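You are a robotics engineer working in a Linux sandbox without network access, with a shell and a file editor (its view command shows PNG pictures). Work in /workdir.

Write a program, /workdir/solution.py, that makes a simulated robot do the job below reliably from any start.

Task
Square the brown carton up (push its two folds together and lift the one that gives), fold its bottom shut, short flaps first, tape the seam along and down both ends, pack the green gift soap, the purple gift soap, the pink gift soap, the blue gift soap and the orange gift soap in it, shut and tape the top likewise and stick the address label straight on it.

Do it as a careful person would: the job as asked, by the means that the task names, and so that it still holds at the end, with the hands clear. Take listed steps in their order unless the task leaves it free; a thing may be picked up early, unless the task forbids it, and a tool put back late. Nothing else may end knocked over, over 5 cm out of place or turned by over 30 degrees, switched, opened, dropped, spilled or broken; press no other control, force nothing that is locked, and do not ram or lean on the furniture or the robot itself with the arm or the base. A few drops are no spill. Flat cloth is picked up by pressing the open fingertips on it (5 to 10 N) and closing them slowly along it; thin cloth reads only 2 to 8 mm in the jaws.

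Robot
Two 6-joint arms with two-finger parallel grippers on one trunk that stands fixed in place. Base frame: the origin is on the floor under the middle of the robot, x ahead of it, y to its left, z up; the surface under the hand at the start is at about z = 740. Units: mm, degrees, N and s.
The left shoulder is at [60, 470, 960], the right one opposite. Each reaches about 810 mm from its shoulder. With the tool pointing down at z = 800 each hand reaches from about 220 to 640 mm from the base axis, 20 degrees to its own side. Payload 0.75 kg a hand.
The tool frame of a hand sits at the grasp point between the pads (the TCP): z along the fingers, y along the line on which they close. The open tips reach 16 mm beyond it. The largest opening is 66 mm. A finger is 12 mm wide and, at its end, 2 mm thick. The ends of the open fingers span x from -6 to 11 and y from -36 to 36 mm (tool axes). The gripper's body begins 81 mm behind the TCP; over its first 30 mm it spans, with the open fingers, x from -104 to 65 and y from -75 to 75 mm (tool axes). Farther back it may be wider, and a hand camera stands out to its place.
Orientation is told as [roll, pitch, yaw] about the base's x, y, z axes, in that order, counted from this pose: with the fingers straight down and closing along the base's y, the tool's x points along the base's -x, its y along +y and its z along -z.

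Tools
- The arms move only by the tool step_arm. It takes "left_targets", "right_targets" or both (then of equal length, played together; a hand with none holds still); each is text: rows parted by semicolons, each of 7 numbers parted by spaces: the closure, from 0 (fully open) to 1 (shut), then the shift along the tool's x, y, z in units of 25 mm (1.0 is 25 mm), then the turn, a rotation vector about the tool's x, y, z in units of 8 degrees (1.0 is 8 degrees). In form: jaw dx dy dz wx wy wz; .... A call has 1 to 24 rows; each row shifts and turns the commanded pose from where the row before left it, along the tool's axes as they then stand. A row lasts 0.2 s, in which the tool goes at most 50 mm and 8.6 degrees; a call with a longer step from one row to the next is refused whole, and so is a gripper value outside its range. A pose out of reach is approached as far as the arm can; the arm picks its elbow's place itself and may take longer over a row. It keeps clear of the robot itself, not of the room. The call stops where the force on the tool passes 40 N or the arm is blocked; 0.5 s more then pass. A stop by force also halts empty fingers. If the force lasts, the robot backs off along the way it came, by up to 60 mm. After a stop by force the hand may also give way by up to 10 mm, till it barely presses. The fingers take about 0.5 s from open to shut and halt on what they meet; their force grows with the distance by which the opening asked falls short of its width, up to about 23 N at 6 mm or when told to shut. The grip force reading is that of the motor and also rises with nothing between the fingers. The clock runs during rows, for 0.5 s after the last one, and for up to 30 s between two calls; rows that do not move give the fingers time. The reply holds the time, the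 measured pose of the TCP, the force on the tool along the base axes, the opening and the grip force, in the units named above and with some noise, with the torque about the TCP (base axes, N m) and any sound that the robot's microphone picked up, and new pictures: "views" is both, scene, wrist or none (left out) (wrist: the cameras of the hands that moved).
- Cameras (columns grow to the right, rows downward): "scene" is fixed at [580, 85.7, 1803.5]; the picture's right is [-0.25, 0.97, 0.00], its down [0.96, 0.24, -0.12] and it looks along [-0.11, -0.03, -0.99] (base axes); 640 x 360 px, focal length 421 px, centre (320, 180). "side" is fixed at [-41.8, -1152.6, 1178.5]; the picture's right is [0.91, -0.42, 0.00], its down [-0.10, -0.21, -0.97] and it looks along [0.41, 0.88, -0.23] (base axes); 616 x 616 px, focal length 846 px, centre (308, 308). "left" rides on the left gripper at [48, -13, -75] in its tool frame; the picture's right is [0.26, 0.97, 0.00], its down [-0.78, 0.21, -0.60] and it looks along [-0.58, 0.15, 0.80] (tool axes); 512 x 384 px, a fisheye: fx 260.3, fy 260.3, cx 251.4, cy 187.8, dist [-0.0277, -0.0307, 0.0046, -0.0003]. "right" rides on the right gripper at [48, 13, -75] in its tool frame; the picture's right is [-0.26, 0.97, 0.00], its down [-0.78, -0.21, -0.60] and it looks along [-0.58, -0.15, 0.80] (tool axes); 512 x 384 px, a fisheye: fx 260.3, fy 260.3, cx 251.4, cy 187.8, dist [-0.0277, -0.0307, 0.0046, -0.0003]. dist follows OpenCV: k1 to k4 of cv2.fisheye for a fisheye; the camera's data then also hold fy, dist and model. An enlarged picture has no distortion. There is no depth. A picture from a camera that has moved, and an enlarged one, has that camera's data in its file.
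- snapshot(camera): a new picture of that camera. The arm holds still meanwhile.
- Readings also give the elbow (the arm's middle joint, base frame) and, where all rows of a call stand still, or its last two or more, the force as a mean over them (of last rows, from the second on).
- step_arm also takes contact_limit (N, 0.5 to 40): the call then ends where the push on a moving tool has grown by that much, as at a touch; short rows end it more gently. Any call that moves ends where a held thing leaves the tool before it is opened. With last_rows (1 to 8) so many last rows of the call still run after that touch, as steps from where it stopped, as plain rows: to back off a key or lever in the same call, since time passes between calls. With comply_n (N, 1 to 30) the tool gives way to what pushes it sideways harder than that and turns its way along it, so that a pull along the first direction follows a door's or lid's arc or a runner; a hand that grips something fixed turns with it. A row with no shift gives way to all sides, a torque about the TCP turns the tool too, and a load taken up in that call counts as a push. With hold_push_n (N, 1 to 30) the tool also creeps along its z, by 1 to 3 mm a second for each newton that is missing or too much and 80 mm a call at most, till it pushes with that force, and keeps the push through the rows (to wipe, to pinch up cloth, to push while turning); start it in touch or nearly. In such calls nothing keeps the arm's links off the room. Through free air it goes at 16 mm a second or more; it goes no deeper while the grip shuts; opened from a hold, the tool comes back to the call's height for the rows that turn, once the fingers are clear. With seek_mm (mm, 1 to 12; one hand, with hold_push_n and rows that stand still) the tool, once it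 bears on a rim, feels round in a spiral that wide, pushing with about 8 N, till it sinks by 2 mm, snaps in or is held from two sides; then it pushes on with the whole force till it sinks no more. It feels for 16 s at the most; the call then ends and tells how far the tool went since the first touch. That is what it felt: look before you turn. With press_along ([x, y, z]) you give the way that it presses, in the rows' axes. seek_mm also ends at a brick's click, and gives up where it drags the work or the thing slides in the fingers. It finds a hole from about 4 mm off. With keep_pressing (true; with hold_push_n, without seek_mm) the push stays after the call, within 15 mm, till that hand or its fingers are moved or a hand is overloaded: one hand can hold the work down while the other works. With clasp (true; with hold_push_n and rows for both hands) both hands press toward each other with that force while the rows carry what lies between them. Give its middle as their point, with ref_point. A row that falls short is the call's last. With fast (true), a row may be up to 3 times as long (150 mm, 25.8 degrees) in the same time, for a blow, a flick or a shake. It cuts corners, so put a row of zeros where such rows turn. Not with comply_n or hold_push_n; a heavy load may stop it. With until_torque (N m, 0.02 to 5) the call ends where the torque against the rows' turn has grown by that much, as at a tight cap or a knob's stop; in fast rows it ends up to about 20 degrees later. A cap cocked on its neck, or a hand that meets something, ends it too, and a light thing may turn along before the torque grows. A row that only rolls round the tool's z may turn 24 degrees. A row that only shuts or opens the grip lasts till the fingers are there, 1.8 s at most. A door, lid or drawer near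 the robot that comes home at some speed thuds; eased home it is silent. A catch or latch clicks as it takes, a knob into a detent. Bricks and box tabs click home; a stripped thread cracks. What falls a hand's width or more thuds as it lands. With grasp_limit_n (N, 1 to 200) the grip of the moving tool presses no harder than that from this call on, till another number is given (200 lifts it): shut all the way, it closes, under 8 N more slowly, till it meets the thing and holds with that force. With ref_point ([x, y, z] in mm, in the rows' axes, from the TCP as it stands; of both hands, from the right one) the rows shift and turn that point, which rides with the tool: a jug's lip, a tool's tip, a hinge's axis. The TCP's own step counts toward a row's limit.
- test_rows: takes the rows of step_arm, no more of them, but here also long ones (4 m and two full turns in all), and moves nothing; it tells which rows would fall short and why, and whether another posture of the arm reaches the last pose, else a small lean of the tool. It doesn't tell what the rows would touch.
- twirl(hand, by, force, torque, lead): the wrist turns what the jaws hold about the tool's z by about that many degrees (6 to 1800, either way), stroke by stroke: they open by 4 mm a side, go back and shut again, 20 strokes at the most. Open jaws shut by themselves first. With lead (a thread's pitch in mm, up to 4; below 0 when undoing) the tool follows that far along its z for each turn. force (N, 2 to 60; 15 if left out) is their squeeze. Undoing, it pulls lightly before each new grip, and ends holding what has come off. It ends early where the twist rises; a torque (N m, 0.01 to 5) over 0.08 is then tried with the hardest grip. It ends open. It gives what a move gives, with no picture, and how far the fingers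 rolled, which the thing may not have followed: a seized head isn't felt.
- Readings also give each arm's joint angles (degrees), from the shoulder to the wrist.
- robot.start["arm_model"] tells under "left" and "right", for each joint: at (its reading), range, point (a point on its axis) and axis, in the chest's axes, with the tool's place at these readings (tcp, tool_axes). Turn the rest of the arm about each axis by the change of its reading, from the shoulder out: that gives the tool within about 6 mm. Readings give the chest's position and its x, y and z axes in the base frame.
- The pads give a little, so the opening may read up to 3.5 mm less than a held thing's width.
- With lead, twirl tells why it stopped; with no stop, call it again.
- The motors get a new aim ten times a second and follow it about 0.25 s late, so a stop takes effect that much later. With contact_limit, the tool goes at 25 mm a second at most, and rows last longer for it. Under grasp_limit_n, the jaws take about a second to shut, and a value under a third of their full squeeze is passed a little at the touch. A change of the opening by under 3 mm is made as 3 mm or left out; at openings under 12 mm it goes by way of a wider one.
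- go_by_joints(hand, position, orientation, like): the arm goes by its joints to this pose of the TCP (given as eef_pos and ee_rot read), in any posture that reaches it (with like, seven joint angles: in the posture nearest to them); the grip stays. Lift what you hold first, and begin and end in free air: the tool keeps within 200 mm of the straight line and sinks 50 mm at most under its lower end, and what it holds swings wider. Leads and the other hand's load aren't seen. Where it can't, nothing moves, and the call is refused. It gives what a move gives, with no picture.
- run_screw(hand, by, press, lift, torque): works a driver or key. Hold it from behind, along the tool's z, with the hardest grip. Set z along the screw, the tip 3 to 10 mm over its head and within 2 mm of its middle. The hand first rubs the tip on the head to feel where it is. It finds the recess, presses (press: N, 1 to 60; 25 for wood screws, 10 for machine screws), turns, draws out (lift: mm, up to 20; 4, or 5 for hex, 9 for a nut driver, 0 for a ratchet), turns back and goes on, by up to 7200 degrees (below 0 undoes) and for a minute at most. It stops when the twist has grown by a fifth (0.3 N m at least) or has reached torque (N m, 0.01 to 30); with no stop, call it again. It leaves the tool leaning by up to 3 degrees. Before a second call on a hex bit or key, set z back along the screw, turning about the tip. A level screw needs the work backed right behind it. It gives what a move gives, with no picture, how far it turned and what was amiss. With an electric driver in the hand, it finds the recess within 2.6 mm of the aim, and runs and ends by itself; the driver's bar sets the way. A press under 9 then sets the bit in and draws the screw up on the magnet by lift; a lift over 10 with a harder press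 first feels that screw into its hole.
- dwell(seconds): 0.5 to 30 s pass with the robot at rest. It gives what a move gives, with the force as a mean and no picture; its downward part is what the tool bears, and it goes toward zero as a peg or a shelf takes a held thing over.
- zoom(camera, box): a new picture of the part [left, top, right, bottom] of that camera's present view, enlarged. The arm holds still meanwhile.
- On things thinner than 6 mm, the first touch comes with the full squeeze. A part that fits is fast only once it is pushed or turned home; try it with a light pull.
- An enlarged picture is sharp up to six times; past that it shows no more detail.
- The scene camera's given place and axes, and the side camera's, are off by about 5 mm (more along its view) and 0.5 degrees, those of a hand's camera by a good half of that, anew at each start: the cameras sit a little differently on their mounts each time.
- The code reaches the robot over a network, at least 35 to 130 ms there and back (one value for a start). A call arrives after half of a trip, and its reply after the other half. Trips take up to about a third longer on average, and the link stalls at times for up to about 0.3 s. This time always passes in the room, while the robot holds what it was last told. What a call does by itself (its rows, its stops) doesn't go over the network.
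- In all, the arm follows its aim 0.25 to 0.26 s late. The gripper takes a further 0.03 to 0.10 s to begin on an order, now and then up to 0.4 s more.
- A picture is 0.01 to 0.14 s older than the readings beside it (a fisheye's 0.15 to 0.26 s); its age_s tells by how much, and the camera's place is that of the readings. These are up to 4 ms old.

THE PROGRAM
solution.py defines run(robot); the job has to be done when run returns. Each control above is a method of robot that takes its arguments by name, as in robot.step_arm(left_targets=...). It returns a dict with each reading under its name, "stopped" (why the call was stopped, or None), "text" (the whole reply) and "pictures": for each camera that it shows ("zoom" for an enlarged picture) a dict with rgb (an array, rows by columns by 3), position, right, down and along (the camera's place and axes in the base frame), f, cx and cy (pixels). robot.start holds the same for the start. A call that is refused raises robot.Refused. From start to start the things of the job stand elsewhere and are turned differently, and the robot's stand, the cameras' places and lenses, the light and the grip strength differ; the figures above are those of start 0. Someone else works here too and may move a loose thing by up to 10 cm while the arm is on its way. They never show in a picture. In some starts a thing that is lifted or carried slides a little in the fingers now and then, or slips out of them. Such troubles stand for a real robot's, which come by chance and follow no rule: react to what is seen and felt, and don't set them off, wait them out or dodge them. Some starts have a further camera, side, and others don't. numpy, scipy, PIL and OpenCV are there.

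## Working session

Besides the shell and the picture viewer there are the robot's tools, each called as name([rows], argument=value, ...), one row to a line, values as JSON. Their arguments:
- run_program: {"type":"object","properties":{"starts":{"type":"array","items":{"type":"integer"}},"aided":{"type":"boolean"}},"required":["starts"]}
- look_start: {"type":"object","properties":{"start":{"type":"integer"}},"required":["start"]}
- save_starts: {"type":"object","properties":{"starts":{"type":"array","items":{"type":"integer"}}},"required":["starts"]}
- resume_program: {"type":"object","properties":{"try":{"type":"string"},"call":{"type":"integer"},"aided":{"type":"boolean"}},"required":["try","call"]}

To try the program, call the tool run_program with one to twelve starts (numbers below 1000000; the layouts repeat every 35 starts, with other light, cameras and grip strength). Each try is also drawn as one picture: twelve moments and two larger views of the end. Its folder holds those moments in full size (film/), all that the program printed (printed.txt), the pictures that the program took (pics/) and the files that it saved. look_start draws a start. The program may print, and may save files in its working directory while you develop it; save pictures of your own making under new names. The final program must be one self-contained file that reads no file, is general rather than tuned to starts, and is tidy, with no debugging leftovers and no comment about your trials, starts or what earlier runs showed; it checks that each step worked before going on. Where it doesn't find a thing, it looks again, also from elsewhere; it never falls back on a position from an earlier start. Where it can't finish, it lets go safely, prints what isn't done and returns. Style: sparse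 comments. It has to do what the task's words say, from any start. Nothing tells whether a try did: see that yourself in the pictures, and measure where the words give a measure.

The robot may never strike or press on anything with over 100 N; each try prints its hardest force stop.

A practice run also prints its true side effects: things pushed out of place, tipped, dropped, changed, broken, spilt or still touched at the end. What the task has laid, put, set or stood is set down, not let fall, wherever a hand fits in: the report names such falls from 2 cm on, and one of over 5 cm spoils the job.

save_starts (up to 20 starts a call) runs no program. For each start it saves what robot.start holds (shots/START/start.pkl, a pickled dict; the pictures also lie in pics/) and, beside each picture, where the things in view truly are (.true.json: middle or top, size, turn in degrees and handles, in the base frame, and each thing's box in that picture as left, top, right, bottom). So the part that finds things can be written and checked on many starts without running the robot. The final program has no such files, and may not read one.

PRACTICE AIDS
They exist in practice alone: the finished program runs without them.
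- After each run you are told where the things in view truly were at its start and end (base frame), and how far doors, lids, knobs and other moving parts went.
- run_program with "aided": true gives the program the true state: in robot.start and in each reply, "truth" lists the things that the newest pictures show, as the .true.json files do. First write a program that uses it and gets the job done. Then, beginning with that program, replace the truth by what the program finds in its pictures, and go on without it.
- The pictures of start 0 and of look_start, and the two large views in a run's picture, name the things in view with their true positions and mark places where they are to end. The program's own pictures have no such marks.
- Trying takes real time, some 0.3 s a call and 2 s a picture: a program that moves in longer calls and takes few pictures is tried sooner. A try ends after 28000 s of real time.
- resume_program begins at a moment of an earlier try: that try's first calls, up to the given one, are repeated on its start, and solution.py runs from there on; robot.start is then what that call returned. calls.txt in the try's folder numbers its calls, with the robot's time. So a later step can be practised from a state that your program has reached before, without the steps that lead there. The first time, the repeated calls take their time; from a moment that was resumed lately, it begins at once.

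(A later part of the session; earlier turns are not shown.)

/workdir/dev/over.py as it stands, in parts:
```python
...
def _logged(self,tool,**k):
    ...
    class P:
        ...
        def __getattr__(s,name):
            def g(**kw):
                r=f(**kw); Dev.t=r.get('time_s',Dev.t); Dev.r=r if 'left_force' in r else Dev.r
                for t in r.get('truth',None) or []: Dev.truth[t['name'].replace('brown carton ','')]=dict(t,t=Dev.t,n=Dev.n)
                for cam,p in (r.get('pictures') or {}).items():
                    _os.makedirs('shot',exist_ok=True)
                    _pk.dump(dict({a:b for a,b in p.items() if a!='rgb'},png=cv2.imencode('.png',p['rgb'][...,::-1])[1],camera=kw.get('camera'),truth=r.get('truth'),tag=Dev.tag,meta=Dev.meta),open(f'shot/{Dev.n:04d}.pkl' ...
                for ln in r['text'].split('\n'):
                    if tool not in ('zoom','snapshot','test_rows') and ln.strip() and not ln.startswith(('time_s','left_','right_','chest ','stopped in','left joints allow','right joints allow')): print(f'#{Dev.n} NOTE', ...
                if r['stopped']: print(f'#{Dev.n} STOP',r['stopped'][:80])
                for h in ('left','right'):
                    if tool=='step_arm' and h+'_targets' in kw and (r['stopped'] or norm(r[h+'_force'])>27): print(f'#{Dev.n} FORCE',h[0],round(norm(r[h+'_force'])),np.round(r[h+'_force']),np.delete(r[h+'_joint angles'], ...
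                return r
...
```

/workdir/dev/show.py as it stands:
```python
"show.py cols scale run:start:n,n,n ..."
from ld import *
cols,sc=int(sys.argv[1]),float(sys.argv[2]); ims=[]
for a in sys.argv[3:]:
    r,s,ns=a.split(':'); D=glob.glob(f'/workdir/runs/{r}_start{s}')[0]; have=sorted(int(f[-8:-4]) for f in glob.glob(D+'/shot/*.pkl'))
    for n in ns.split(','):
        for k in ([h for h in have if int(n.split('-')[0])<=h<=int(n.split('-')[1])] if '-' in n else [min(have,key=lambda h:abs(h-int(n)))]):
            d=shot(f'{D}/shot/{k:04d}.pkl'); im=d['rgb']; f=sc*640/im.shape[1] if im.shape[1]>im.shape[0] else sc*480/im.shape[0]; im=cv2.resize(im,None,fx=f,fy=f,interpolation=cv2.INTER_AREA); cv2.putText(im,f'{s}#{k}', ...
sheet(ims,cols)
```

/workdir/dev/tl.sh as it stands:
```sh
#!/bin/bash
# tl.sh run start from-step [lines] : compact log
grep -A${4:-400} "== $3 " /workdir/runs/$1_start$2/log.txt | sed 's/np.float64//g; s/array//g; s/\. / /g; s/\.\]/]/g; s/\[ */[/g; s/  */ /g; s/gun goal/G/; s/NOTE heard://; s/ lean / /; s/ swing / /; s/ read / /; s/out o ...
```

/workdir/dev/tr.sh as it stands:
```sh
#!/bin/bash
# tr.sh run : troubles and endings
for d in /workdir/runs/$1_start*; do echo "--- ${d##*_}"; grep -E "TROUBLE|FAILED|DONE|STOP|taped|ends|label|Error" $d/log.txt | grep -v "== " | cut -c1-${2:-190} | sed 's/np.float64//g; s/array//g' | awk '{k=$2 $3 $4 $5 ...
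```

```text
truly, at the end (base frame, mm): brown carton middle [348.0, -136.0, 787.0], turned 146.0 degrees; green gift soap middle [429.0, -133.0, 762.0], turned -127.0 degrees; brown carton inside top [390.0, -72.0, 748.0], turned 146.0 degrees; purple gift soap middle [338.0, -35.0, 762.0], turned -129.0 degrees; pink gift soap middle [376.0, -95.0, 758.0], turned -126.0 degrees; blue gift soap middle [421.0, -123.0, 792.0], turned -125.0 degrees; orange gift soap middle [330.0, -67.0, 792.0], turned -128.0 degrees; address label middle [332.0, -425.0, 824.0], turned -93.0 degrees; brown carton back top flap middle [433.0, -20.0, 870.0], turned to 15.9 degrees (shut 90.0, open 0.0); brown carton right top flap middle [299.0, -11.0, 867.0], turned to -1.2 degrees (shut 90.0, open 0.0); brown carton front top flap middle [338.0, -151.0, 867.0], turned to -27.3 degrees (shut 90.0, open 0.0); brown carton left top flap middle [486.0, -135.0, 867.0], turned to 0.9 degrees (shut 90.0, open 0.0); brown carton back wall middle [438.0, -12.0, 787.0], turned to 87.6 degrees (shut 90.0, open 0.0); brown carton right wall middle [300.0, -12.0, 787.0], turned to 92.4 degrees (shut 90.0, open 0.0); brown carton left wall middle [486.0, -136.0, 787.0], turned to 92.4 degrees (shut 90.0, open 0.0); brown carton back bottom flap middle [417.0, -44.0, 742.0], turned to 90.0 degrees (shut 90.0, open 0.0)
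truly, parts that move: brown carton front bottom flap turns from 90 (shut) to 0 (open) degrees: 0 at the start, -4.2 to 90.4 on the way, 90 at the end; brown carton left bottom flap turns from 90 (shut) to 0 (open) degrees: 0 at the start, 0 to 153.6 on the way, 89.8 at the end; brown carton left wall turns from 90 (shut) to 0 (open) degrees: 2 at the start, 2 to 135 on the way, 92.4 at the end; brown carton back bottom flap turns from 90 (shut) to 0 (open) degrees: 0 at the start, -1.7 to 90.4 on the way, 90 at the end; brown carton back wall turns from 90 (shut) to 0 (open) degrees: 178 at the start, 45 to 178 on the way, 87.6 at the end; brown carton right bottom flap turns from 90 (shut) to 0 (open) degrees: -0 at the start, -0 to 144.4 on the way, 89.7 at the end; brown carton front top flap turns from 90 (shut) to 0 (open) degrees: 0 at the start, -52.6 to 2.1 on the way, -27.3 at the end; brown carton left top flap turns from 90 (shut) to 0 (open) degrees: 0 at the start, 0 to 0.9 on the way, 0.9 at the end

start 56: the program ran to its end; ended at 1412 s after 833 calls; force stops 0; side effects: none; picture: runs/128_start56/film.png
truly, at the start (base frame, mm): brown carton middle [414.0, 74.0, 742.0], turned -94.0 degrees; green gift soap middle [549.0, 268.0, 764.0], turned 84.0 degrees; brown carton inside top [374.0, 77.0, 818.0], turned -94.0 degrees; purple gift soap middle [566.0, 376.0, 764.0], turned 77.0 degrees; pink gift soap middle [465.0, 281.0, 764.0], turned 79.0 degrees; blue gift soap middle [482.0, 389.0, 764.0], turned 86.0 degrees; orange gift soap middle [390.0, 348.0, 764.0], turned 83.0 degrees; address label middle [371.0, -406.0, 824.0], turned -88.0 degrees; brown carton back bottom flap middle [321.0, -70.0, 751.0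], turned to 0.0 degrees (shut 90.0, open 0.0); brown carton back wall middle [404.0, -75.0, 751.0], turned to 178.0 degrees (shut 90.0, open 0.0); brown carton right bottom flap middle [322.0, -105.0, 744.0], turned to -0.0 degrees (shut 90.0, open 0.0); brown carton right wall middle [402.0, -111.0, 744.0], turned to 2.0 degrees (shut 90.0, open 0.0); brown carton front bottom flap middle [330.0, 80.0, 742.0], turned to 0.0 degrees (shut 90.0, open 0.0); brown carton back top flap middle [488.0, -81.0, 751.0], turned to 0.0 degrees (shut 90.0, open 0.0); brown carton left bottom flap middle [336.0, 114.0, 748.0], turned to 0.0 degrees (shut 90.0, open 0.0); soap board middle [474.0, 335.0, 744.0], turned 81.0 degrees
truly, at the end (base frame, mm): brown carton middle [338.0, -133.0, 787.0], turned 140.0 degrees; green gift soap middle [433.0, -130.0, 762.0], turned 49.0 degrees; brown carton inside top [387.0, -74.0, 748.0], turned 140.0 degrees; purple gift soap middle [325.0, -40.0, 762.0], turned 54.0 degrees; pink gift soap middle [382.0, -85.0, 758.0], turned 50.0 degrees; blue gift soap middle [422.0, -118.0, 792.0], turned 53.0 degrees; orange gift soap middle [336.0, -49.0, 792.0], turned 50.0 degrees; address label middle [367.0, -99.0, 835.0], turned -128.0 degrees
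truly, parts that move: brown carton back bottom flap turns from 90 (shut) to 0 (open) degrees: 0 at the start, -1.6 to 90.5 on the way, 90 at the end; brown carton back wall turns from 90 (shut) to 0 (open) degrees: 178 at the start, 45 to 178 on the way, 89.2 at the end; brown carton right bottom flap turns from 90 (shut) to 0 (open) degrees: -0 at the start, -0 to 140.9 on the way, 89.7 at the end; brown carton right wall turns from 90 (shut) to 0 (open) degrees: 2 at the start, 2 to 135 on the way, 90.8 at the end; brown carton front bottom flap turns from 90 (shut) to 0 (open) degrees: 0 at the start, -5.9 to 90.5 on the way, 90 at the end; brown carton back top flap turns from 90 (shut) to 0 (open) degrees: 0 at the start, -60.4 to 90.3 on the way, 89.9 at the end; brown carton left bottom flap turns from 90 (shut) to 0 (open) degrees: 0 at the start, -0.4 to 154.7 on the way, 89.7 at the end; brown carton left wall turns from 90 (shut) to 0 (open) degrees: 2 at the start, 2 to 135 on the way, 90.8 at the end

start 58: the program ran to its end; ended at 885 s after 508 calls; force stops 2, the hardest at 40 N; side effects: none; picture: runs/128_start58/film.png
truly, at the start (base frame, mm): brown carton middle [462.0, 94.0, 742.0], turned -92.0 degrees; green gift soap middle [342.0, 414.0, 764.0], turned -78.0 degrees; brown carton inside top [422.0, 95.0, 818.0], turned -92.0 degrees; purple gift soap middle [358.0, 305.0, 764.0], turned -85.0 degrees; pink gift soap middle [426.0, 427.0, 764.0], turned -83.0 degrees; blue gift soap middle [442.0, 318.0, 764.0], turned -76.0 degrees; orange gift soap middle [518.0, 385.0, 764.0], turned -79.0 degrees; address label middle [364.0, -383.0, 824.0], turned -91.0 degrees; brown carton back bottom flap middle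 [372.0, -53.0, 751.0], turned to 0.0 degrees (shut 90.0, open 0.0); brown carton front bottom flap middle [378.0, 97.0, 742.0], turned to 0.0 degrees (shut 90.0, open 0.0); brown carton back wall middle [456.0, -56.0, 751.0], turned to 178.0 degrees (shut 90.0, open 0.0); brown carton left bottom flap middle [383.0, 132.0, 748.0], turned to 0.0 degrees (shut 90.0, open 0.0); brown carton left wall middle [463.0, 129.0, 748.0], turned to 2.0 degrees (shut 90.0, open 0.0); brown carton back top flap middle [540.0, -59.0, 751.0], turned to 0.0 degrees (shut 90.0, open 0.0); brown carton front top flap middle [545.0, 91.0, 742.0], turned to 0.0 degrees (shut 90.0, open 0.0); brown carton left top flap middle [543.0, 126.0, 748.0], turned to 0.0 degrees (shut 90.0, open 0.0)
truly, at the end (base frame, mm): brown carton middle [312.0, -164.0, 870.0], turned -13.0 degrees; green gift soap middle [342.0, 414.0, 764.0], turned -78.0 degrees; brown carton inside top [330.0, -88.0, 905.0], turned -13.0 degrees; purple gift soap middle [358.0, 305.0, 764.0], turned -85.0 degrees; pink gift soap middle [426.0, 427.0, 764.0], turned -83.0 degrees; blue gift soap middle [442.0, 318.0, 764.0], turned -76.0 degrees; orange gift soap middle [518.0, 385.0, 764.0], turned -79.0 degrees; address label middle [364.0, -383.0, 824.0], turned -91.0 degrees; brown carton left bottom flap middle [256.0, -68.0, 906.0], turned to 92.3 degrees (shut 90.0, open 0.0); brown carton right bottom flap middle [399.0, -105.0, 907.0], turned to 90.3 degrees (shut 90.0, open 0.0); brown carton front bottom flap middle [321.0, -125.0, 914.0], turned to 89.9 degrees (shut 90.0, open 0.0); brown carton right wall middle [436.0, -115.0, 866.0], turned to 92.1 degrees (shut 90.0, open 0.0); brown carton left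 wall middle [218.0, -63.0, 866.0], turned to 92.1 degrees (shut 90.0, open 0.0); brown carton back bottom flap middle [334.0, -48.0, 909.0], turned to 90.3 degrees (shut 90.0, open 0.0); red tape gun middle [456.0, -242.0, 778.0], turned -1.0 degrees; brown carton front top flap middle [311.0, -169.0, 787.0], turned to -0.5 degrees (shut 90.0, open 0.0)
truly, parts that move: brown carton back bottom flap turns from 90 (shut) to 0 (open) degrees: 0 at the start, -1.6 to 90.4 on the way, 90.3 at the end; brown carton front bottom flap turns from 90 (shut) to 0 (open) degrees: 0 at the start, -4.1 to 90.3 on the way, 89.9 at the end; brown carton back wall turns from 90 (shut) to 0 (open) degrees: 178 at the start, 45 to 178 on the way, 87.9 at the end; brown carton left bottom flap turns from 90 (shut) to 0 (open) degrees: 0 at the start, 0 to 155.4 on the way, 92.3 at the end; brown carton left wall turns from 90 (shut) to 0 (open) degrees: 2 at the start, 2 to 135 on the way, 92.1 at the end; brown carton back top flap turns from 90 (shut) to 0 (open) degrees: 0 at the start, 0 to 4.9 on the way, 1.5 at the end; brown carton front top flap turns from 90 (shut) to 0 (open) degrees: 0 at the start, -1.1 to 6.7 on the way, -0.5 at the end; brown carton left top flap turns from 90 (shut) to 0 (open) degrees: 0 at the start, 0 to 0 on the way, -0 at the end

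start 69: the program ran to its end; ended at 1726 s after 1066 calls; force stops 1, the hardest at 40 N; side effects: none; picture: runs/128_start69/film.png
truly, at the start (base frame, mm): brown carton middle [422.0, 12.0, 743.0], turned -82.0 degrees; green gift soap middle [340.0, 246.0, 764.0], turned 12.0 degrees; brown carton inside top [383.0, 7.0, 820.0], turned -82.0 degrees; purple gift soap middle [449.0, 264.0, 764.0], turned 5.0 degrees; pink gift soap middle [327.0, 330.0, 764.0], turned 7.0 degrees; blue gift soap middle [435.0, 348.0, 764.0], turned 14.0 degrees; orange gift soap middle [367.0, 423.0, 764.0], turned 11.0 degrees; address label middle [365.0, -435.0, 824.0], turned -91.0 degrees; brown carton left bottom flap middle [338.0, 36.0, 749.0], turned to 0.0 degrees (shut 90.0, open 0.0); brown carton front bottom flap middle [339.0, 0.0, 743.0], turned to -0.0 degrees (shut 90.0, open 0.0); brown carton left wall middle [417.0, 47.0, 749.0], turned to 2.0 degrees (shut 90.0, open 0.0); brown carton back bottom flap middle [361.0, -148.0, 754.0], turned to 0.0 degrees (shut 90.0, open 0.0); soap board middle [381.0, 339.0, 744.0], turned 9.0 degrees; brown carton back wall middle [444.0, -136.0, 754.0], turned to 178.0 degrees (shut 90.0, open 0.0); brown carton left top flap middle [496.0, 58.0, 749.0], turned to 0.1 degrees (shut 90.0, open 0.0); brown carton front top flap middle [505.0, 24.0, 743.0], turned to 0.1 degrees (shut 90.0, open 0.0)
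truly, at the end (base frame, mm): brown carton middle [329.0, -160.0, 787.0], turned 141.0 degrees; green gift soap middle [416.0, -148.0, 762.0], turned 51.0 degrees; brown carton inside top [377.0, -101.0, 748.0], turned 141.0 degrees; purple gift soap middle [314.0, -68.0, 762.0], turned 54.0 degrees; pink gift soap middle [366.0, -110.0, 758.0], turned 51.0 degrees; blue gift soap middle [410.0, -143.0, 792.0], turned 48.0 degrees; orange gift soap middle [325.0, -74.0, 792.0], turned 51.0 degrees; address label middle [349.0, -120.0, 837.0], turned -133.0 degrees
truly, parts that move: brown carton left bottom flap turns from 90 (shut) to 0 (open) degrees: 0 at the start, 0 to 149.6 on the way, 89.7 at the end; brown carton front bottom flap turns from 90 (shut) to 0 (open) degrees: -0 at the start, -3.7 to 90.3 on the way, 90 at the end; brown carton left wall turns from 90 (shut) to 0 (open) degrees: 2 at the start, 2 to 135 on the way, 88.3 at the end; brown carton back bottom flap turns from 90 (shut) to 0 (open) degrees: 0 at the start, -1.6 to 90.3 on the way, 90 at the end; brown carton back wall turns from 90 (shut) to 0 (open) degrees: 178 at the start, 45 to 178 on the way, 91.7 at the end; brown carton left top flap turns from 90 (shut) to 0 (open) degrees: 0.1 at the start, -0.2 to 105.3 on the way, 89.7 at the end; brown carton front top flap turns from 90 (shut) to 0 (open) degrees: 0.1 at the start, -52.2 to 90.3 on the way, 87.9 at the end; brown carton back top flap turns from 90 (shut) to 0 (open) degrees: 0 at the start, -56.1 to 90.3 on the way, 89.9 at the end

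start 99: the program ran to its end; ended at 3764 s after 2546 calls; force stops 0; side effects: none; picture: runs/128_start99/film.png
truly, at the start (base frame, mm): brown carton middle [423.0, -14.0, 742.0], turned -90.0 degrees; green gift soap middle [287.0, 333.0, 764.0], turned -88.0 degrees; brown carton inside top [384.0, -14.0, 818.0], turned -90.0 degrees; purple gift soap middle [285.0, 223.0, 764.0], turned -95.0 degrees; pink gift soap middle [372.0, 331.0, 764.0], turned -93.0 degrees; blue gift soap middle [370.0, 221.0, 764.0], turned -86.0 degrees; orange gift soap middle [456.0, 275.0, 764.0], turned -89.0 degrees; address label middle [318.0, -480.0, 824.0], turned -91.0 degrees; brown carton front bottom flap middle [339.0, -14.0, 742.0], turned to 0.0 degrees (shut 90.0, open 0.0); brown carton left bottom flap middle [343.0, 21.0, 748.0], turned to 0.0 degrees (shut 90.0, open 0.0); brown carton left wall middle [423.0, 21.0, 748.0], turned to 2.0 degrees (shut 90.0, open 0.0); brown carton back bottom flap middle [340.0, -164.0, 751.0], turned to 0.0 degrees (shut 90.0, open 0.0); brown carton back wall middle [424.0, -164.0, 751.0], turned to 178.0 degrees (shut 90.0, open 0.0); brown carton right bottom flap middle [344.0, -199.0, 744.0], turned to -0.0 degrees (shut 90.0, open 0.0); brown carton left top flap middle [503.0, 21.0, 748.0], turned to 0.0 degrees (shut 90.0, open 0.0); brown carton front top flap middle [507.0, -14.0, 742.0], turned to 0.0 degrees (shut 90.0, open 0.0)
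truly, at the end (base frame, mm): brown carton middle [330.0, -163.0, 787.0], turned 141.0 degrees; green gift soap middle [411.0, -161.0, 762.0], turned -128.0 degrees; brown carton inside top [378.0, -103.0, 748.0], turned 141.0 degrees; purple gift soap middle [316.0, -78.0, 762.0], turned -128.0 degrees; pink gift soap middle [361.0, -122.0, 758.0], turned -129.0 degrees; blue gift soap middle [404.0, -155.0, 792.0], turned -124.0 degrees; orange gift soap middle [324.0, -86.0, 792.0], turned -123.0 degrees; address label middle [319.0, -480.0, 824.0], turned -92.0 degrees
truly, parts that move: brown carton front bottom flap turns from 90 (shut) to 0 (open) degrees: 0 at the start, -5.1 to 90.3 on the way, 90 at the end; brown carton left bottom flap turns from 90 (shut) to 0 (open) degrees: 0 at the start, 0 to 150.6 on the way, 89.7 at the end; brown carton left wall turns from 90 (shut) to 0 (open) degrees: 2 at the start, 2 to 135 on the way, 88.6 at the end; brown carton back bottom flap turns from 90 (shut) to 0 (open) degrees: 0 at the start, -1.7 to 90.3 on the way, 90 at the end; brown carton back wall turns from 90 (shut) to 0 (open) degrees: 178 at the start, 45 to 178 on the way, 91.4 at the end; brown carton right bottom flap turns from 90 (shut) to 0 (open) degrees: -0 at the start, -1.9 to 148.9 on the way, 89.7 at the end; brown carton left top flap turns from 90 (shut) to 0 (open) degrees: 0 at the start, -0.1 to 105.7 on the way, 89.5 at the end; brown carton front top flap turns from 90 (shut) to 0 (open) degrees: 0 at the start, -54.5 to 90.1 on the way, 86 at the end

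start 63: the program ran to its end; ended at 1348 s after 755 calls; force stops 0; side effects: parcel right top is still touched; picture: runs/128_start63/film.png
truly, at the start (base frame, mm): brown carton middle [466.0, -42.0, 742.0], turned -102.0 degrees; green gift soap middle [588.0, 173.0, 764.0], turned 80.0 degrees; brown carton inside top [427.0, -34.0, 818.0], turned -102.0 degrees; purple gift soap middle [613.0, 280.0, 764.0], turned 73.0 degrees; pink gift soap middle [505.0, 193.0, 764.0], turned 75.0 degrees; blue gift soap middle [531.0, 300.0, 764.0], turned 82.0 degrees; orange gift soap middle [435.0, 266.0, 764.0], turned 79.0 degrees; address label middle [438.0, -535.0, 824.0], turned -87.0 degrees; brown carton front bottom flap middle [384.0, -24.0, 742.0], turned to 0.0 degrees (shut 90.0, open 0.0); brown carton left bottom flap middle [396.0, 9.0, 748.0], turned to 0.0 degrees (shut 90.0, open 0.0); brown carton back bottom flap middle [352.0, -171.0, 751.0], turned to 0.0 degrees (shut 90.0, open 0.0); brown carton left wall middle [474.0, -8.0, 748.0], turned to 2.0 degrees (shut 90.0, open 0.0); brown carton back wall middle [434.0, -189.0, 751.0], turned to 178.0 degrees (shut 90.0, open 0.0); brown carton right bottom flap middle [348.0, -206.0, 744.0], turned to -0.0 degrees (shut 90.0, open 0.0); brown carton left top flap middle [552.0, -25.0, 748.0], turned to 0.0 degrees (shut 90.0, open 0.0); brown carton front top flap middle [548.0, -60.0, 742.0], turned to 0.0 degrees (shut 90.0, open 0.0)
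truly, at the end (base frame, mm): brown carton middle [309.0, -112.0, 789.0], turned -175.0 degrees; green gift soap middle [360.0, -49.0, 774.0], turned 92.0 degrees; brown carton inside top [311.0, -36.0, 749.0], turned -175.0 degrees; purple gift soap middle [248.0, -61.0, 751.0], turned 92.0 degrees; pink gift soap middle [308.0, -52.0, 759.0], turned 97.0 degrees; blue gift soap middle [339.0, -55.0, 800.0], turned 90.0 degrees; orange gift soap middle [245.0, -60.0, 781.0], turned 93.0 degrees; address label middle [438.0, -535.0, 824.0], turned -87.0 degrees; brown carton front top flap middle [294.0, -130.0, 867.0], turned to -27.4 degrees (shut 90.0, open 0.0); brown carton right top flap middle [179.0, -44.0, 845.0], turned to 1.4 degrees (shut 90.0, open 0.0); brown carton back top flap middle [281.0, 52.0, 868.0], turned to -17.0 degrees (shut 90.0, open 0.0); brown carton left top flap middle [397.0, -27.0, 889.0], turned to 0.4 degrees (shut 90.0, open 0.0); brown carton right wall middle [194.0, -44.0, 766.0], turned to 90.2 degrees (shut 90.0, open 0.0); brown carton back wall middle [298.0, 41.0, 787.0], turned to 89.8 degrees (shut 90.0, open 0.0); brown carton front bottom flap middle [315.0, -74.0, 744.0], turned to 89.9 degrees (shut 90.0, open 0.0); brown carton left wall middle [413.0, -27.0, 810.0], turned to 90.2 degrees (shut 90.0, open 0.0)
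truly, parts that move: brown carton front bottom flap turns from 90 (shut) to 0 (open) degrees: 0 at the start, -3.3 to 90.3 on the way, 89.9 at the end; brown carton left bottom flap turns from 90 (shut) to 0 (open) degrees: 0 at the start, 0 to 147.2 on the way, 89.7 at the end; brown carton back bottom flap turns from 90 (shut) to 0 (open) degrees: 0 at the start, -1.7 to 90.3 on the way, 89.9 at the end; brown carton left wall turns from 90 (shut) to 0 (open) degrees: 2 at the start, 2 to 135 on the way, 90.2 at the end; brown carton back wall turns from 90 (shut) to 0 (open) degrees: 178 at the start, 45 to 178 on the way, 89.8 at the end; brown carton right bottom flap turns from 90 (shut) to 0 (open) degrees: -0 at the start, -0 to 151.8 on the way, 89.7 at the end; brown carton left top flap turns from 90 (shut) to 0 (open) degrees: 0 at the start, -1.6 to 7 on the way, 0.4 at the end; brown carton front top flap turns from 90 (shut) to 0 (open) degrees: 0 at the start, -53 to 4.8 on the way, -27.4 at the end
```

```bash
cd /workdir; dev/tr.sh 128 200 | grep -v "STOP\|label (" | sed 's/; the commanded pose is now the measured one//; s/stopped in //' | dev/cl 170
```

```text
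--- start39
#308 ends {1, -1}
#324 taped 1.00
#674 TROUBLE the flaps do not go down ['tape:1451', 'g:1972', 'hold_shut:1473'] l[308 7 866] gap66.1 r[351 -601 1270] gap0.0
#698 TROUBLE the flaps do not go down ['tape:1451', 'g:1972', 'hold_shut:1473'] l[321 -1 866] gap65.7 r[351 -600 1270] gap0.0
#751 FAILED Trouble('the flaps do not go down') ['attempt:1179', 'told:1996', 'tape:1451', 'g:1972', 'hold_shut:1473']
--- start40
#317 ends {1, -1}
#333 taped 1.00
#529 TROUBLE row 11 (left hand): the held thing left the tool ['<lambda>:1169', 'pack:1657', 'put_soap:1670', 'move:1944'] l[521 291 952] gap3
#782 ends {1, -1}
#799 taped 1.00
#826 FORCE l 28 [-10 16 20] [57 47 66 8 21 -5] ['stick_label', 'lay_label']
#854 DONE t1422 real1969
--- start43
#149 TROUBLE the left hand cannot reach [342 219 978] and on ['stand_up:1379', 'approach:394', 'travel:391', 'posture:385'] l[116 754 1244] gap0.0 r[291 -632 1142] gap66.
#153 TROUBLE the left hand cannot reach [345 226 978] and on ['stand_up:1379', 'approach:394', 'travel:391', 'posture:385'] l[116 754 1244] gap0.0 r[291 -632 1142] gap66.
#166 TROUBLE the left wrist cannot turn that way ['stand_up:1385', 'go:405', 'move:1944', 'move:398'] l[379 191 894] gap2.5 r[291 -632 1142] gap66.0
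#432 TROUBLE the roller has missed the carton ['tape:1454', 'run_tape:2020', 'run_tape:1519', 'stroke:2053'] l[309 572 1147] gap0.0 r[419 -264 922] gap36.0
#552 TROUBLE the roller has missed the carton ['tape:1454', 'run_tape:2020', 'run_tape:1508', 'stroke:2053'] l[144 741 1150] gap66.0 r[417 -264 923] gap36.0
#578 TROUBLE row 3 (right hand): the force on the tool passed its limit at 40 N (the readings are from after the stop); the commanded pose is now the me ['tape:1452', 'g:
#713 TROUBLE the roller is caught ['tape:1454', 'run_tape:2020', 'run_tape:1519', 'stroke:2053'] l[317 630 1174] gap0.0 r[415 -264 925] gap36.0
#717 FAILED Trouble('the roller is caught') ['attempt:1179', 'told:1996', 'tape:1454', 'run_tape:2020', 'run_tape:1519']
--- start46
#298 ends {1, -1}
#314 taped 1.00
#626 TROUBLE row 7 (right hand): the force on the tool passed its limit at 40 N (the readings are from after the stop) (hand on the other arm); the comm ['fold_top:1748',
#822 ends {1, -1}
#839 taped 1.00
#896 label None
#897 label None
#901 TROUBLE the label was not found ['stick_label:1788', 'press_label:1851', 'find_label:1237', 'find:645'] l[208 628 1090] gap65.8 r[251 -696 1155] gap0.0
#931 DONE t1635 real2423
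--- start49
#348 ends {1}
#518 TROUBLE the tape does not stick to the flaps ['tape:1454', 'run_tape:2020', 'run_tape:1509'] l[213 751 1197] gap65.6 r[448 -264 924] gap36.0
#622 ends {1, -1}
#638 taped 1.00
#973 TROUBLE row 4 (right hand): the force on the tool passed its limit at 40 N (the readings are from after the stop); the commanded pose is now the me ['fold_top:1756',
#1116 ends {1, -1}
#1132 taped 1.00
#1186 DONE t1974 real2785
--- start52
#300 TROUBLE the roller is caught ['tape:1454', 'run_tape:2020', 'run_tape:1508', 'stroke:2053'] l[206 751 1198] gap66.0 r[395 -248 927] gap36.0
#440 ends {-1}
#551 ends {1, -1}
#568 taped 1.00
#661 TROUBLE the purple soap is not under the hand ['<lambda>:1169', 'pack:1657', 'put_soap:1668', 'take_soap:1696'] l[375 321 839] gap65.6 r[304 -652 1173] gap36.4
#927 TROUBLE the flaps do not go down ['tape:1451', 'g:1972', 'hold_shut:1473'] l[302 21 868] gap65.6 r[353 -601 1270] gap0.0
#951 TROUBLE the flaps do not go down ['tape:1451', 'g:1972', 'hold_shut:1473'] l[310 16 867] gap65.6 r[353 -601 1270] gap0.0
#1004 FAILED Trouble('the flaps do not go down') ['attempt:1179', 'told:1996', 'tape:1451', 'g:1972', 'hold_shut:1473']
--- start53
#402 TROUBLE the tape does not stick to the flaps ['tape:1454', 'run_tape:2020', 'run_tape:1509'] l[179 750 1189] gap65.9 r[364 -302 923] gap35.9
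#429 TROUBLE row 3 (right hand): the force on the tool passed its limit at 40 N (the readings are from after the stop); the commanded pose is now the me ['tape:1452', 'g:
#574 ends {1}
#747 TROUBLE the tape does not stick to the flaps ['tape:1454', 'run_tape:2020', 'run_tape:1509'] l[196 752 1197] gap65.9 r[362 -302 922] gap35.9
#867 ends {1, -1}
#884 taped 1.00
#1108 TROUBLE the right hand cannot reach [241 -152 954] and on ['fold_top:1742', 'splay:1627', 'approach:394', 'travel:391'] l[408 -10 946] gap45.9 r[297 -639 1187] gap3
#1125 TROUBLE row 2 (left hand): the force on the tool passed its limit at 40 N (the readings are from after the stop); the commanded pose is now the mea ['fold_top:1752'
#1137 TROUBLE the right hand cannot reach [286 -91 968] and on ['fold_top:1742', 'splay:1627', 'approach:394', 'travel:391'] l[406 -26 942] gap45.9 r[297 -639 1189] gap65
#1155 FAILED Trouble('the right hand cannot reach [287 -92 968] and on') ['attempt:1179', 'told:1996', 'fold_top:1742', 'splay:1627', 'approach:394']
--- start56
#299 ends {1, -1}
#315 taped 1.00
#760 ends {1, -1}
#777 taped 1.00
#833 DONE t1410 real1933
--- start58
#324 TROUBLE the roller has missed the carton ['tape:1454', 'run_tape:2020', 'run_tape:1519', 'stroke:2053'] l[311 594 1158] gap0.0 r[398 -262 923] gap36.4
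#446 TROUBLE the roller is caught ['tape:1454', 'run_tape:2020', 'run_tape:1508', 'stroke:2053'] l[132 742 1161] gap65.5 r[399 -261 925] gap36.0
#471 TROUBLE row 3 (right hand): the force on the tool passed its limit at 40 N (the readings are from after the stop); the commanded pose is now the me ['tape:1452', 'g:
#500 TROUBLE row 3 (right hand): the force on the tool passed its limit at 40 N (the readings are from after the stop); the commanded pose is now the me ['tape:1452', 'g:
#506 FAILED Trouble('row 3 (right hand): the force on the tool passed its limit at 40 N (the readings are from after the stop)') ['attempt:1179',
--- start63
#303 ends {1, -1}
#320 taped 1.00
#496 TROUBLE the blue soap is not well in the jaws ['<lambda>:1169', 'pack:1657', 'put_soap:1668', 'take_soap:1702'] l[531 295 776] gap0.0 r[301 -651 1173] gap36.4
#699 TROUBLE the carton was not found ['fold_top:1758', 'leave_long_flaps:1437', 'look:1923', 'look:1210'] l[528 493 1248] gap0.0 r[220 -663 1111] gap65.8
#714 TROUBLE a flap is not in the jaws ['fold_top:1742', 'splay:1632'] l[147 32 1034] gap0.0 r[217 -104 1006] gap0.0
#731 TROUBLE a flap is not in the jaws ['fold_top:1742', 'splay:1632'] l[143 7 917] gap0.0 r[237 -122 874] gap0.0
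#753 FAILED Trouble('a flap is not in the jaws') ['attempt:1179', 'told:1996', 'fold_top:1742', 'splay:1632']
--- start69
#64 TROUBLE row 3 (right hand): the force on the tool passed its limit at 40 N (the readings are from after the stop); the commanded pose is now the me ['square:1267', 's
#357 ends {-1}
#523 ends {1, -1}
#539 taped 1.00
#994 ends {1, -1}
#1011 taped 1.00
#1066 DONE t1724 real2472
--- start99
#159 TROUBLE the carton is not square ['square:1273'] l[91 730 1157] gap0.0 r[298 -612 1144] gap65.9
#239 TROUBLE the carton is not square ['square:1273'] l[72 726 1156] gap0.0 r[300 -614 1145] gap65.9
#289 TROUBLE the carton is caught or has slipped from under the finger ['square:1271', 'lift_fold_:2029', 'lift_fold:1359'] l[332 -11 745] gap0.0 r[385 -237 771] gap65.9
#610 ends {1, -1}
#627 taped 0.99
#747 TROUBLE the purple soap is not well in the jaws ['<lambda>:1169', 'pack:1657', 'put_soap:1668', 'take_soap:1702'] l[283 225 777] gap0.7 r[302 -662 1176] gap36.3
#1096 ends {1, -1}
#1112 taped 0.75
#1227 taped 0.76
#1356 taped 0.74
#1356 TROUBLE the tape does not cover the seam and its ends ['tape:1460'] l[320 613 1180] gap0.0 r[228 -719 1165] gap36.3
#1490 taped 0.56
#1602 taped 0.62
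#1735 taped 0.56
#1735 TROUBLE the tape does not cover the seam and its ends ['tape:1460'] l[320 616 1184] gap0.0 r[229 -718 1161] gap36.3
#1852 taped 0.61
#1985 taped 0.68
#2260 ends {1}
#2389 taped 0.64
#2541 taped 0.54
#2544 FAILED Trouble('the tape does not cover the seam and its ends') ['attempt:1179', 'told:1996', 'tape:1460']
```

```bash
cd /workdir && dev/tl.sh 128 39 15 18; dev/tl.sh 128 52 15 14; for r in 124 126 128; do for d in runs/${r}_*; do echo -n "${d##*/} "; sed -n '/== 16 /,$p' $d/log.txt | grep -m2 -E "followed|end hold_shut" | dev/cl | tr '\n' ' '; echo; done; done | grep followed
```

```text
#542 == 15 fold the top t933 real1154
#559 NOTE right hand : row 4 (row 4: the arm can't take that pose from this posture; short by 3.0 mm and 2.0 degre
#566 look standi [393 -37 58 91 -2 -1 -20 -31] moved [-2 -1 1] true-est [-0.6 -1 -1 ] 1 w89 b[? ? 90 90] t[0 1 -27 -18]
#598 followed 21 l at [71 -10 6] lag [3 -0 -16] push [-3 -3 -16] r at [-55 -12 -16] lag [-1 2 2] push [1 0 -3]
#604 followed 6 r at [-40 -10 -17] lag [6 0 -1] push [3 -2 -1]
#630 followed 20 l at [53 25 27] lag [-3 5 -11] push [-3 -5 -16]
#637 followed 6 l at [49 28 17] lag [1 1 -12] push [-3 -3 -16]
#654 followed 11 r at [18 -29 8] lag [2 -0 -4] push [-1 -1 -9]
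#658 look standi [386 -49 56 91 85 85 38 53] moved [-7 -12 -1] true-est [2 0.5 -1 ] 1 w89 b[? ? 90 90] t[87 88 51 42]
#658 == 16 tape the top t1100 real1401
#672 followed 8 l at [94 -3 17] lag [-2 3 -12] push [-5 3 -17]
#674 TROUBLE the flaps do not go down ['tape:1451', 'g:1972', 'hold_shut:1473'] l[308 7 866] gap66.1 r[351 -601 1270] gap0.0
#676 w89 b[90 ? 90 90] t[88 ? 52 65]
#682 look standi [398 -57 55 92 87 88 42 53] moved [12 -8 -2] true-est [1.6 0.6 -1 ] 1 w89 b[90 ? ? 90] t[87 88 51 46]
#696 followed 8 l at [95 -4 18] lag [-3 4 -13] push [-5 1 -17]
#698 TROUBLE the flaps do not go down ['tape:1451', 'g:1972', 'hold_shut:1473'] l[321 -1 866] gap65.7 r[351 -600 1270] gap0.0
#700 w89 b[90 ? 90 90] t[89 ? 53 73]
#706 look standi [398 -57 55 92 86 93 44 52] moved [0 0 0] true-est [1.7 0.5 -1 ] 0 w89 b[90 ? ? 90] t[87 88 51 48]
#720 followed 8 l at [97 -3 14] lag [-5 3 -9] push [-5 3 -17]
#796 == 15 fold the top t1405 real1921
#814 NOTE right hand : row 3 (row 3: the arm can't take that pose from this posture; short by 5.0 mm and 3.0 degre
#821 look standi [393 -20 59 89 -1 0 -20 -32] moved [-1 0 0] true-est [-1.2 1.4 -1 ] -2 w91 b[? ? 90 90] t[1 1 -29 -18]
#853 followed 21 l at [72 -10 7] lag [2 -0 -18] push [-4 -2 -16] r at [-56 -11 -16] lag [-0 1 3] push [-1 1 -5]
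#859 followed 6 r at [-41 -11 -17] lag [7 1 -1] push [4 1 -3]
#886 followed 21 l at [54 28 24] lag [-4 2 -8] push [-3 -3 -17]
#893 followed 6 l at [55 27 8] lag [-5 2 -3] push [-4 -0 -16]
#908 followed 10 r at [22 -26 7] lag [-2 -3 -3] push [1 1 -4]
#912 look standi [385 -31 59 89 85 85 46 48] moved [-8 -11 0] true-est [-0.4 -0.3 -1 ] -1 w91 b[? ? 90 90] t[88 88 51 47]
#912 == 16 tape the top t1579 real2178
#925 followed 8 l at [98 -3 17] lag [-6 3 -12] push [-6 3 -17]
#927 TROUBLE the flaps do not go down ['tape:1451', 'g:1972', 'hold_shut:1473'] l[302 21 868] gap65.6 r[353 -601 1270] gap0.0
#929 w91 b[90 ? 90 90] t[88 ? 51 61]
#935 look standi [392 -38 58 90 68 87 44 52] moved [7 -7 -1] true-est [0.3 1.6 -1 ] -1 w91 b[90 ? ? 90] t[88 88 51 47]
#949 followed 8 l at [98 -2 17] lag [-6 2 -12] push [-5 3 -17]
124_start103 #605 followed 4 l at [89 0 9] lag [3 -0 -4] push [1 -0 -3] #606 end hold_shut lz839 
124_start44 #682 followed 6 l at [92 -1 9] lag [-0 1 -4] push [-1 0 -9] #683 end hold_shut lz839 
124_start50 #618 followed 6 l at [92 -2 9] lag [-0 2 -4] push [-1 1 -11] #619 end hold_shut lz843 
124_start51 #596 followed 5 l at [92 -2 9] lag [0 2 -4] push [2 2 -5] #597 end hold_shut lz841 
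124_start54 #594 followed 6 l at [91 -1 10] lag [1 1 -5] push [2 2 -9] #595 end hold_shut lz844 
124_start60 #576 followed 5 l at [91 -1 10] lag [1 1 -5] push [-1 -0 -6] #577 end hold_shut lz842 
124_start66 #600 followed 5 l at [92 -2 9] lag [0 2 -4] push [0 1 -4] #601 end hold_shut lz840 
126_start36 #666 followed 6 l at [90 -2 9] lag [2 2 -4] push [4 1 -8] #668 end hold_shut lz844 
126_start37 #1043 followed 6 l at [92 -1 8] lag [0 1 -3] push [1 -0 -8] #1045 end hold_shut lz841 
126_start38 #1264 followed 6 l at [89 -0 8] lag [3 0 -3] push [8 1 -6] #1266 end hold_shut lz842 
126_start45 #954 followed 6 l at [90 -2 9] lag [2 2 -4] push [2 0 -9] #956 end hold_shut lz842 
126_start47 #1143 followed 6 l at [91 -2 8] lag [1 2 -3] push [7 2 -5] #1145 end hold_shut lz839 
126_start63 #728 followed 4 l at [92 -1 7] lag [0 1 -2] push [0 -1 -4] #730 end hold_shut lz840 
126_start67 #940 followed 6 l at [90 0 8] lag [2 -0 -3] push [2 0 -9] #942 end hold_shut lz843 
126_start97 #815 followed 6 l at [90 1 9] lag [2 -1 -4] push [3 -0 -9] #817 end hold_shut lz844 
128_start39 #672 followed 8 l at [94 -3 17] lag [-2 3 -12] push [-5 3 -17] #696 followed 8 l at [95 -4 18] lag [-3 4 -13] push [-5 1 -17] 
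128_start40 #695 followed 6 l at [90 -1 8] lag [2 1 -3] push [9 2 -7] #697 end hold_shut lz845 
128_start46 #720 followed 5 l at [93 -2 9] lag [-1 2 -4] push [-1 1 -7] #722 end hold_shut lz842 
128_start49 #1027 followed 6 l at [92 -2 7] lag [0 2 -2] push [3 1 -9] #1029 end hold_shut lz843 
128_start52 #925 followed 8 l at [98 -3 17] lag [-6 3 -12] push [-6 3 -17] #949 followed 8 l at [98 -2 17] lag [-6 2 -12] push [-5 3 -17] 
128_start56 #662 followed 6 l at [93 -3 10] lag [-1 3 -5] push [-1 2 -10] #664 end hold_shut lz846 
128_start69 #889 followed 6 l at [93 -2 9] lag [-1 2 -4] push [-2 0 -9] #891 end hold_shut lz844 
128_start99 #994 followed 6 l at [92 -1 10] lag [0 1 -5] push [0 1 -13] #996 end hold_shut lz847 
```

```bash
cd /workdir/dev && python3 show.py 3 0.8 128:39:655,675,676 128:52:905,928,929
```

```text
(no output)
```

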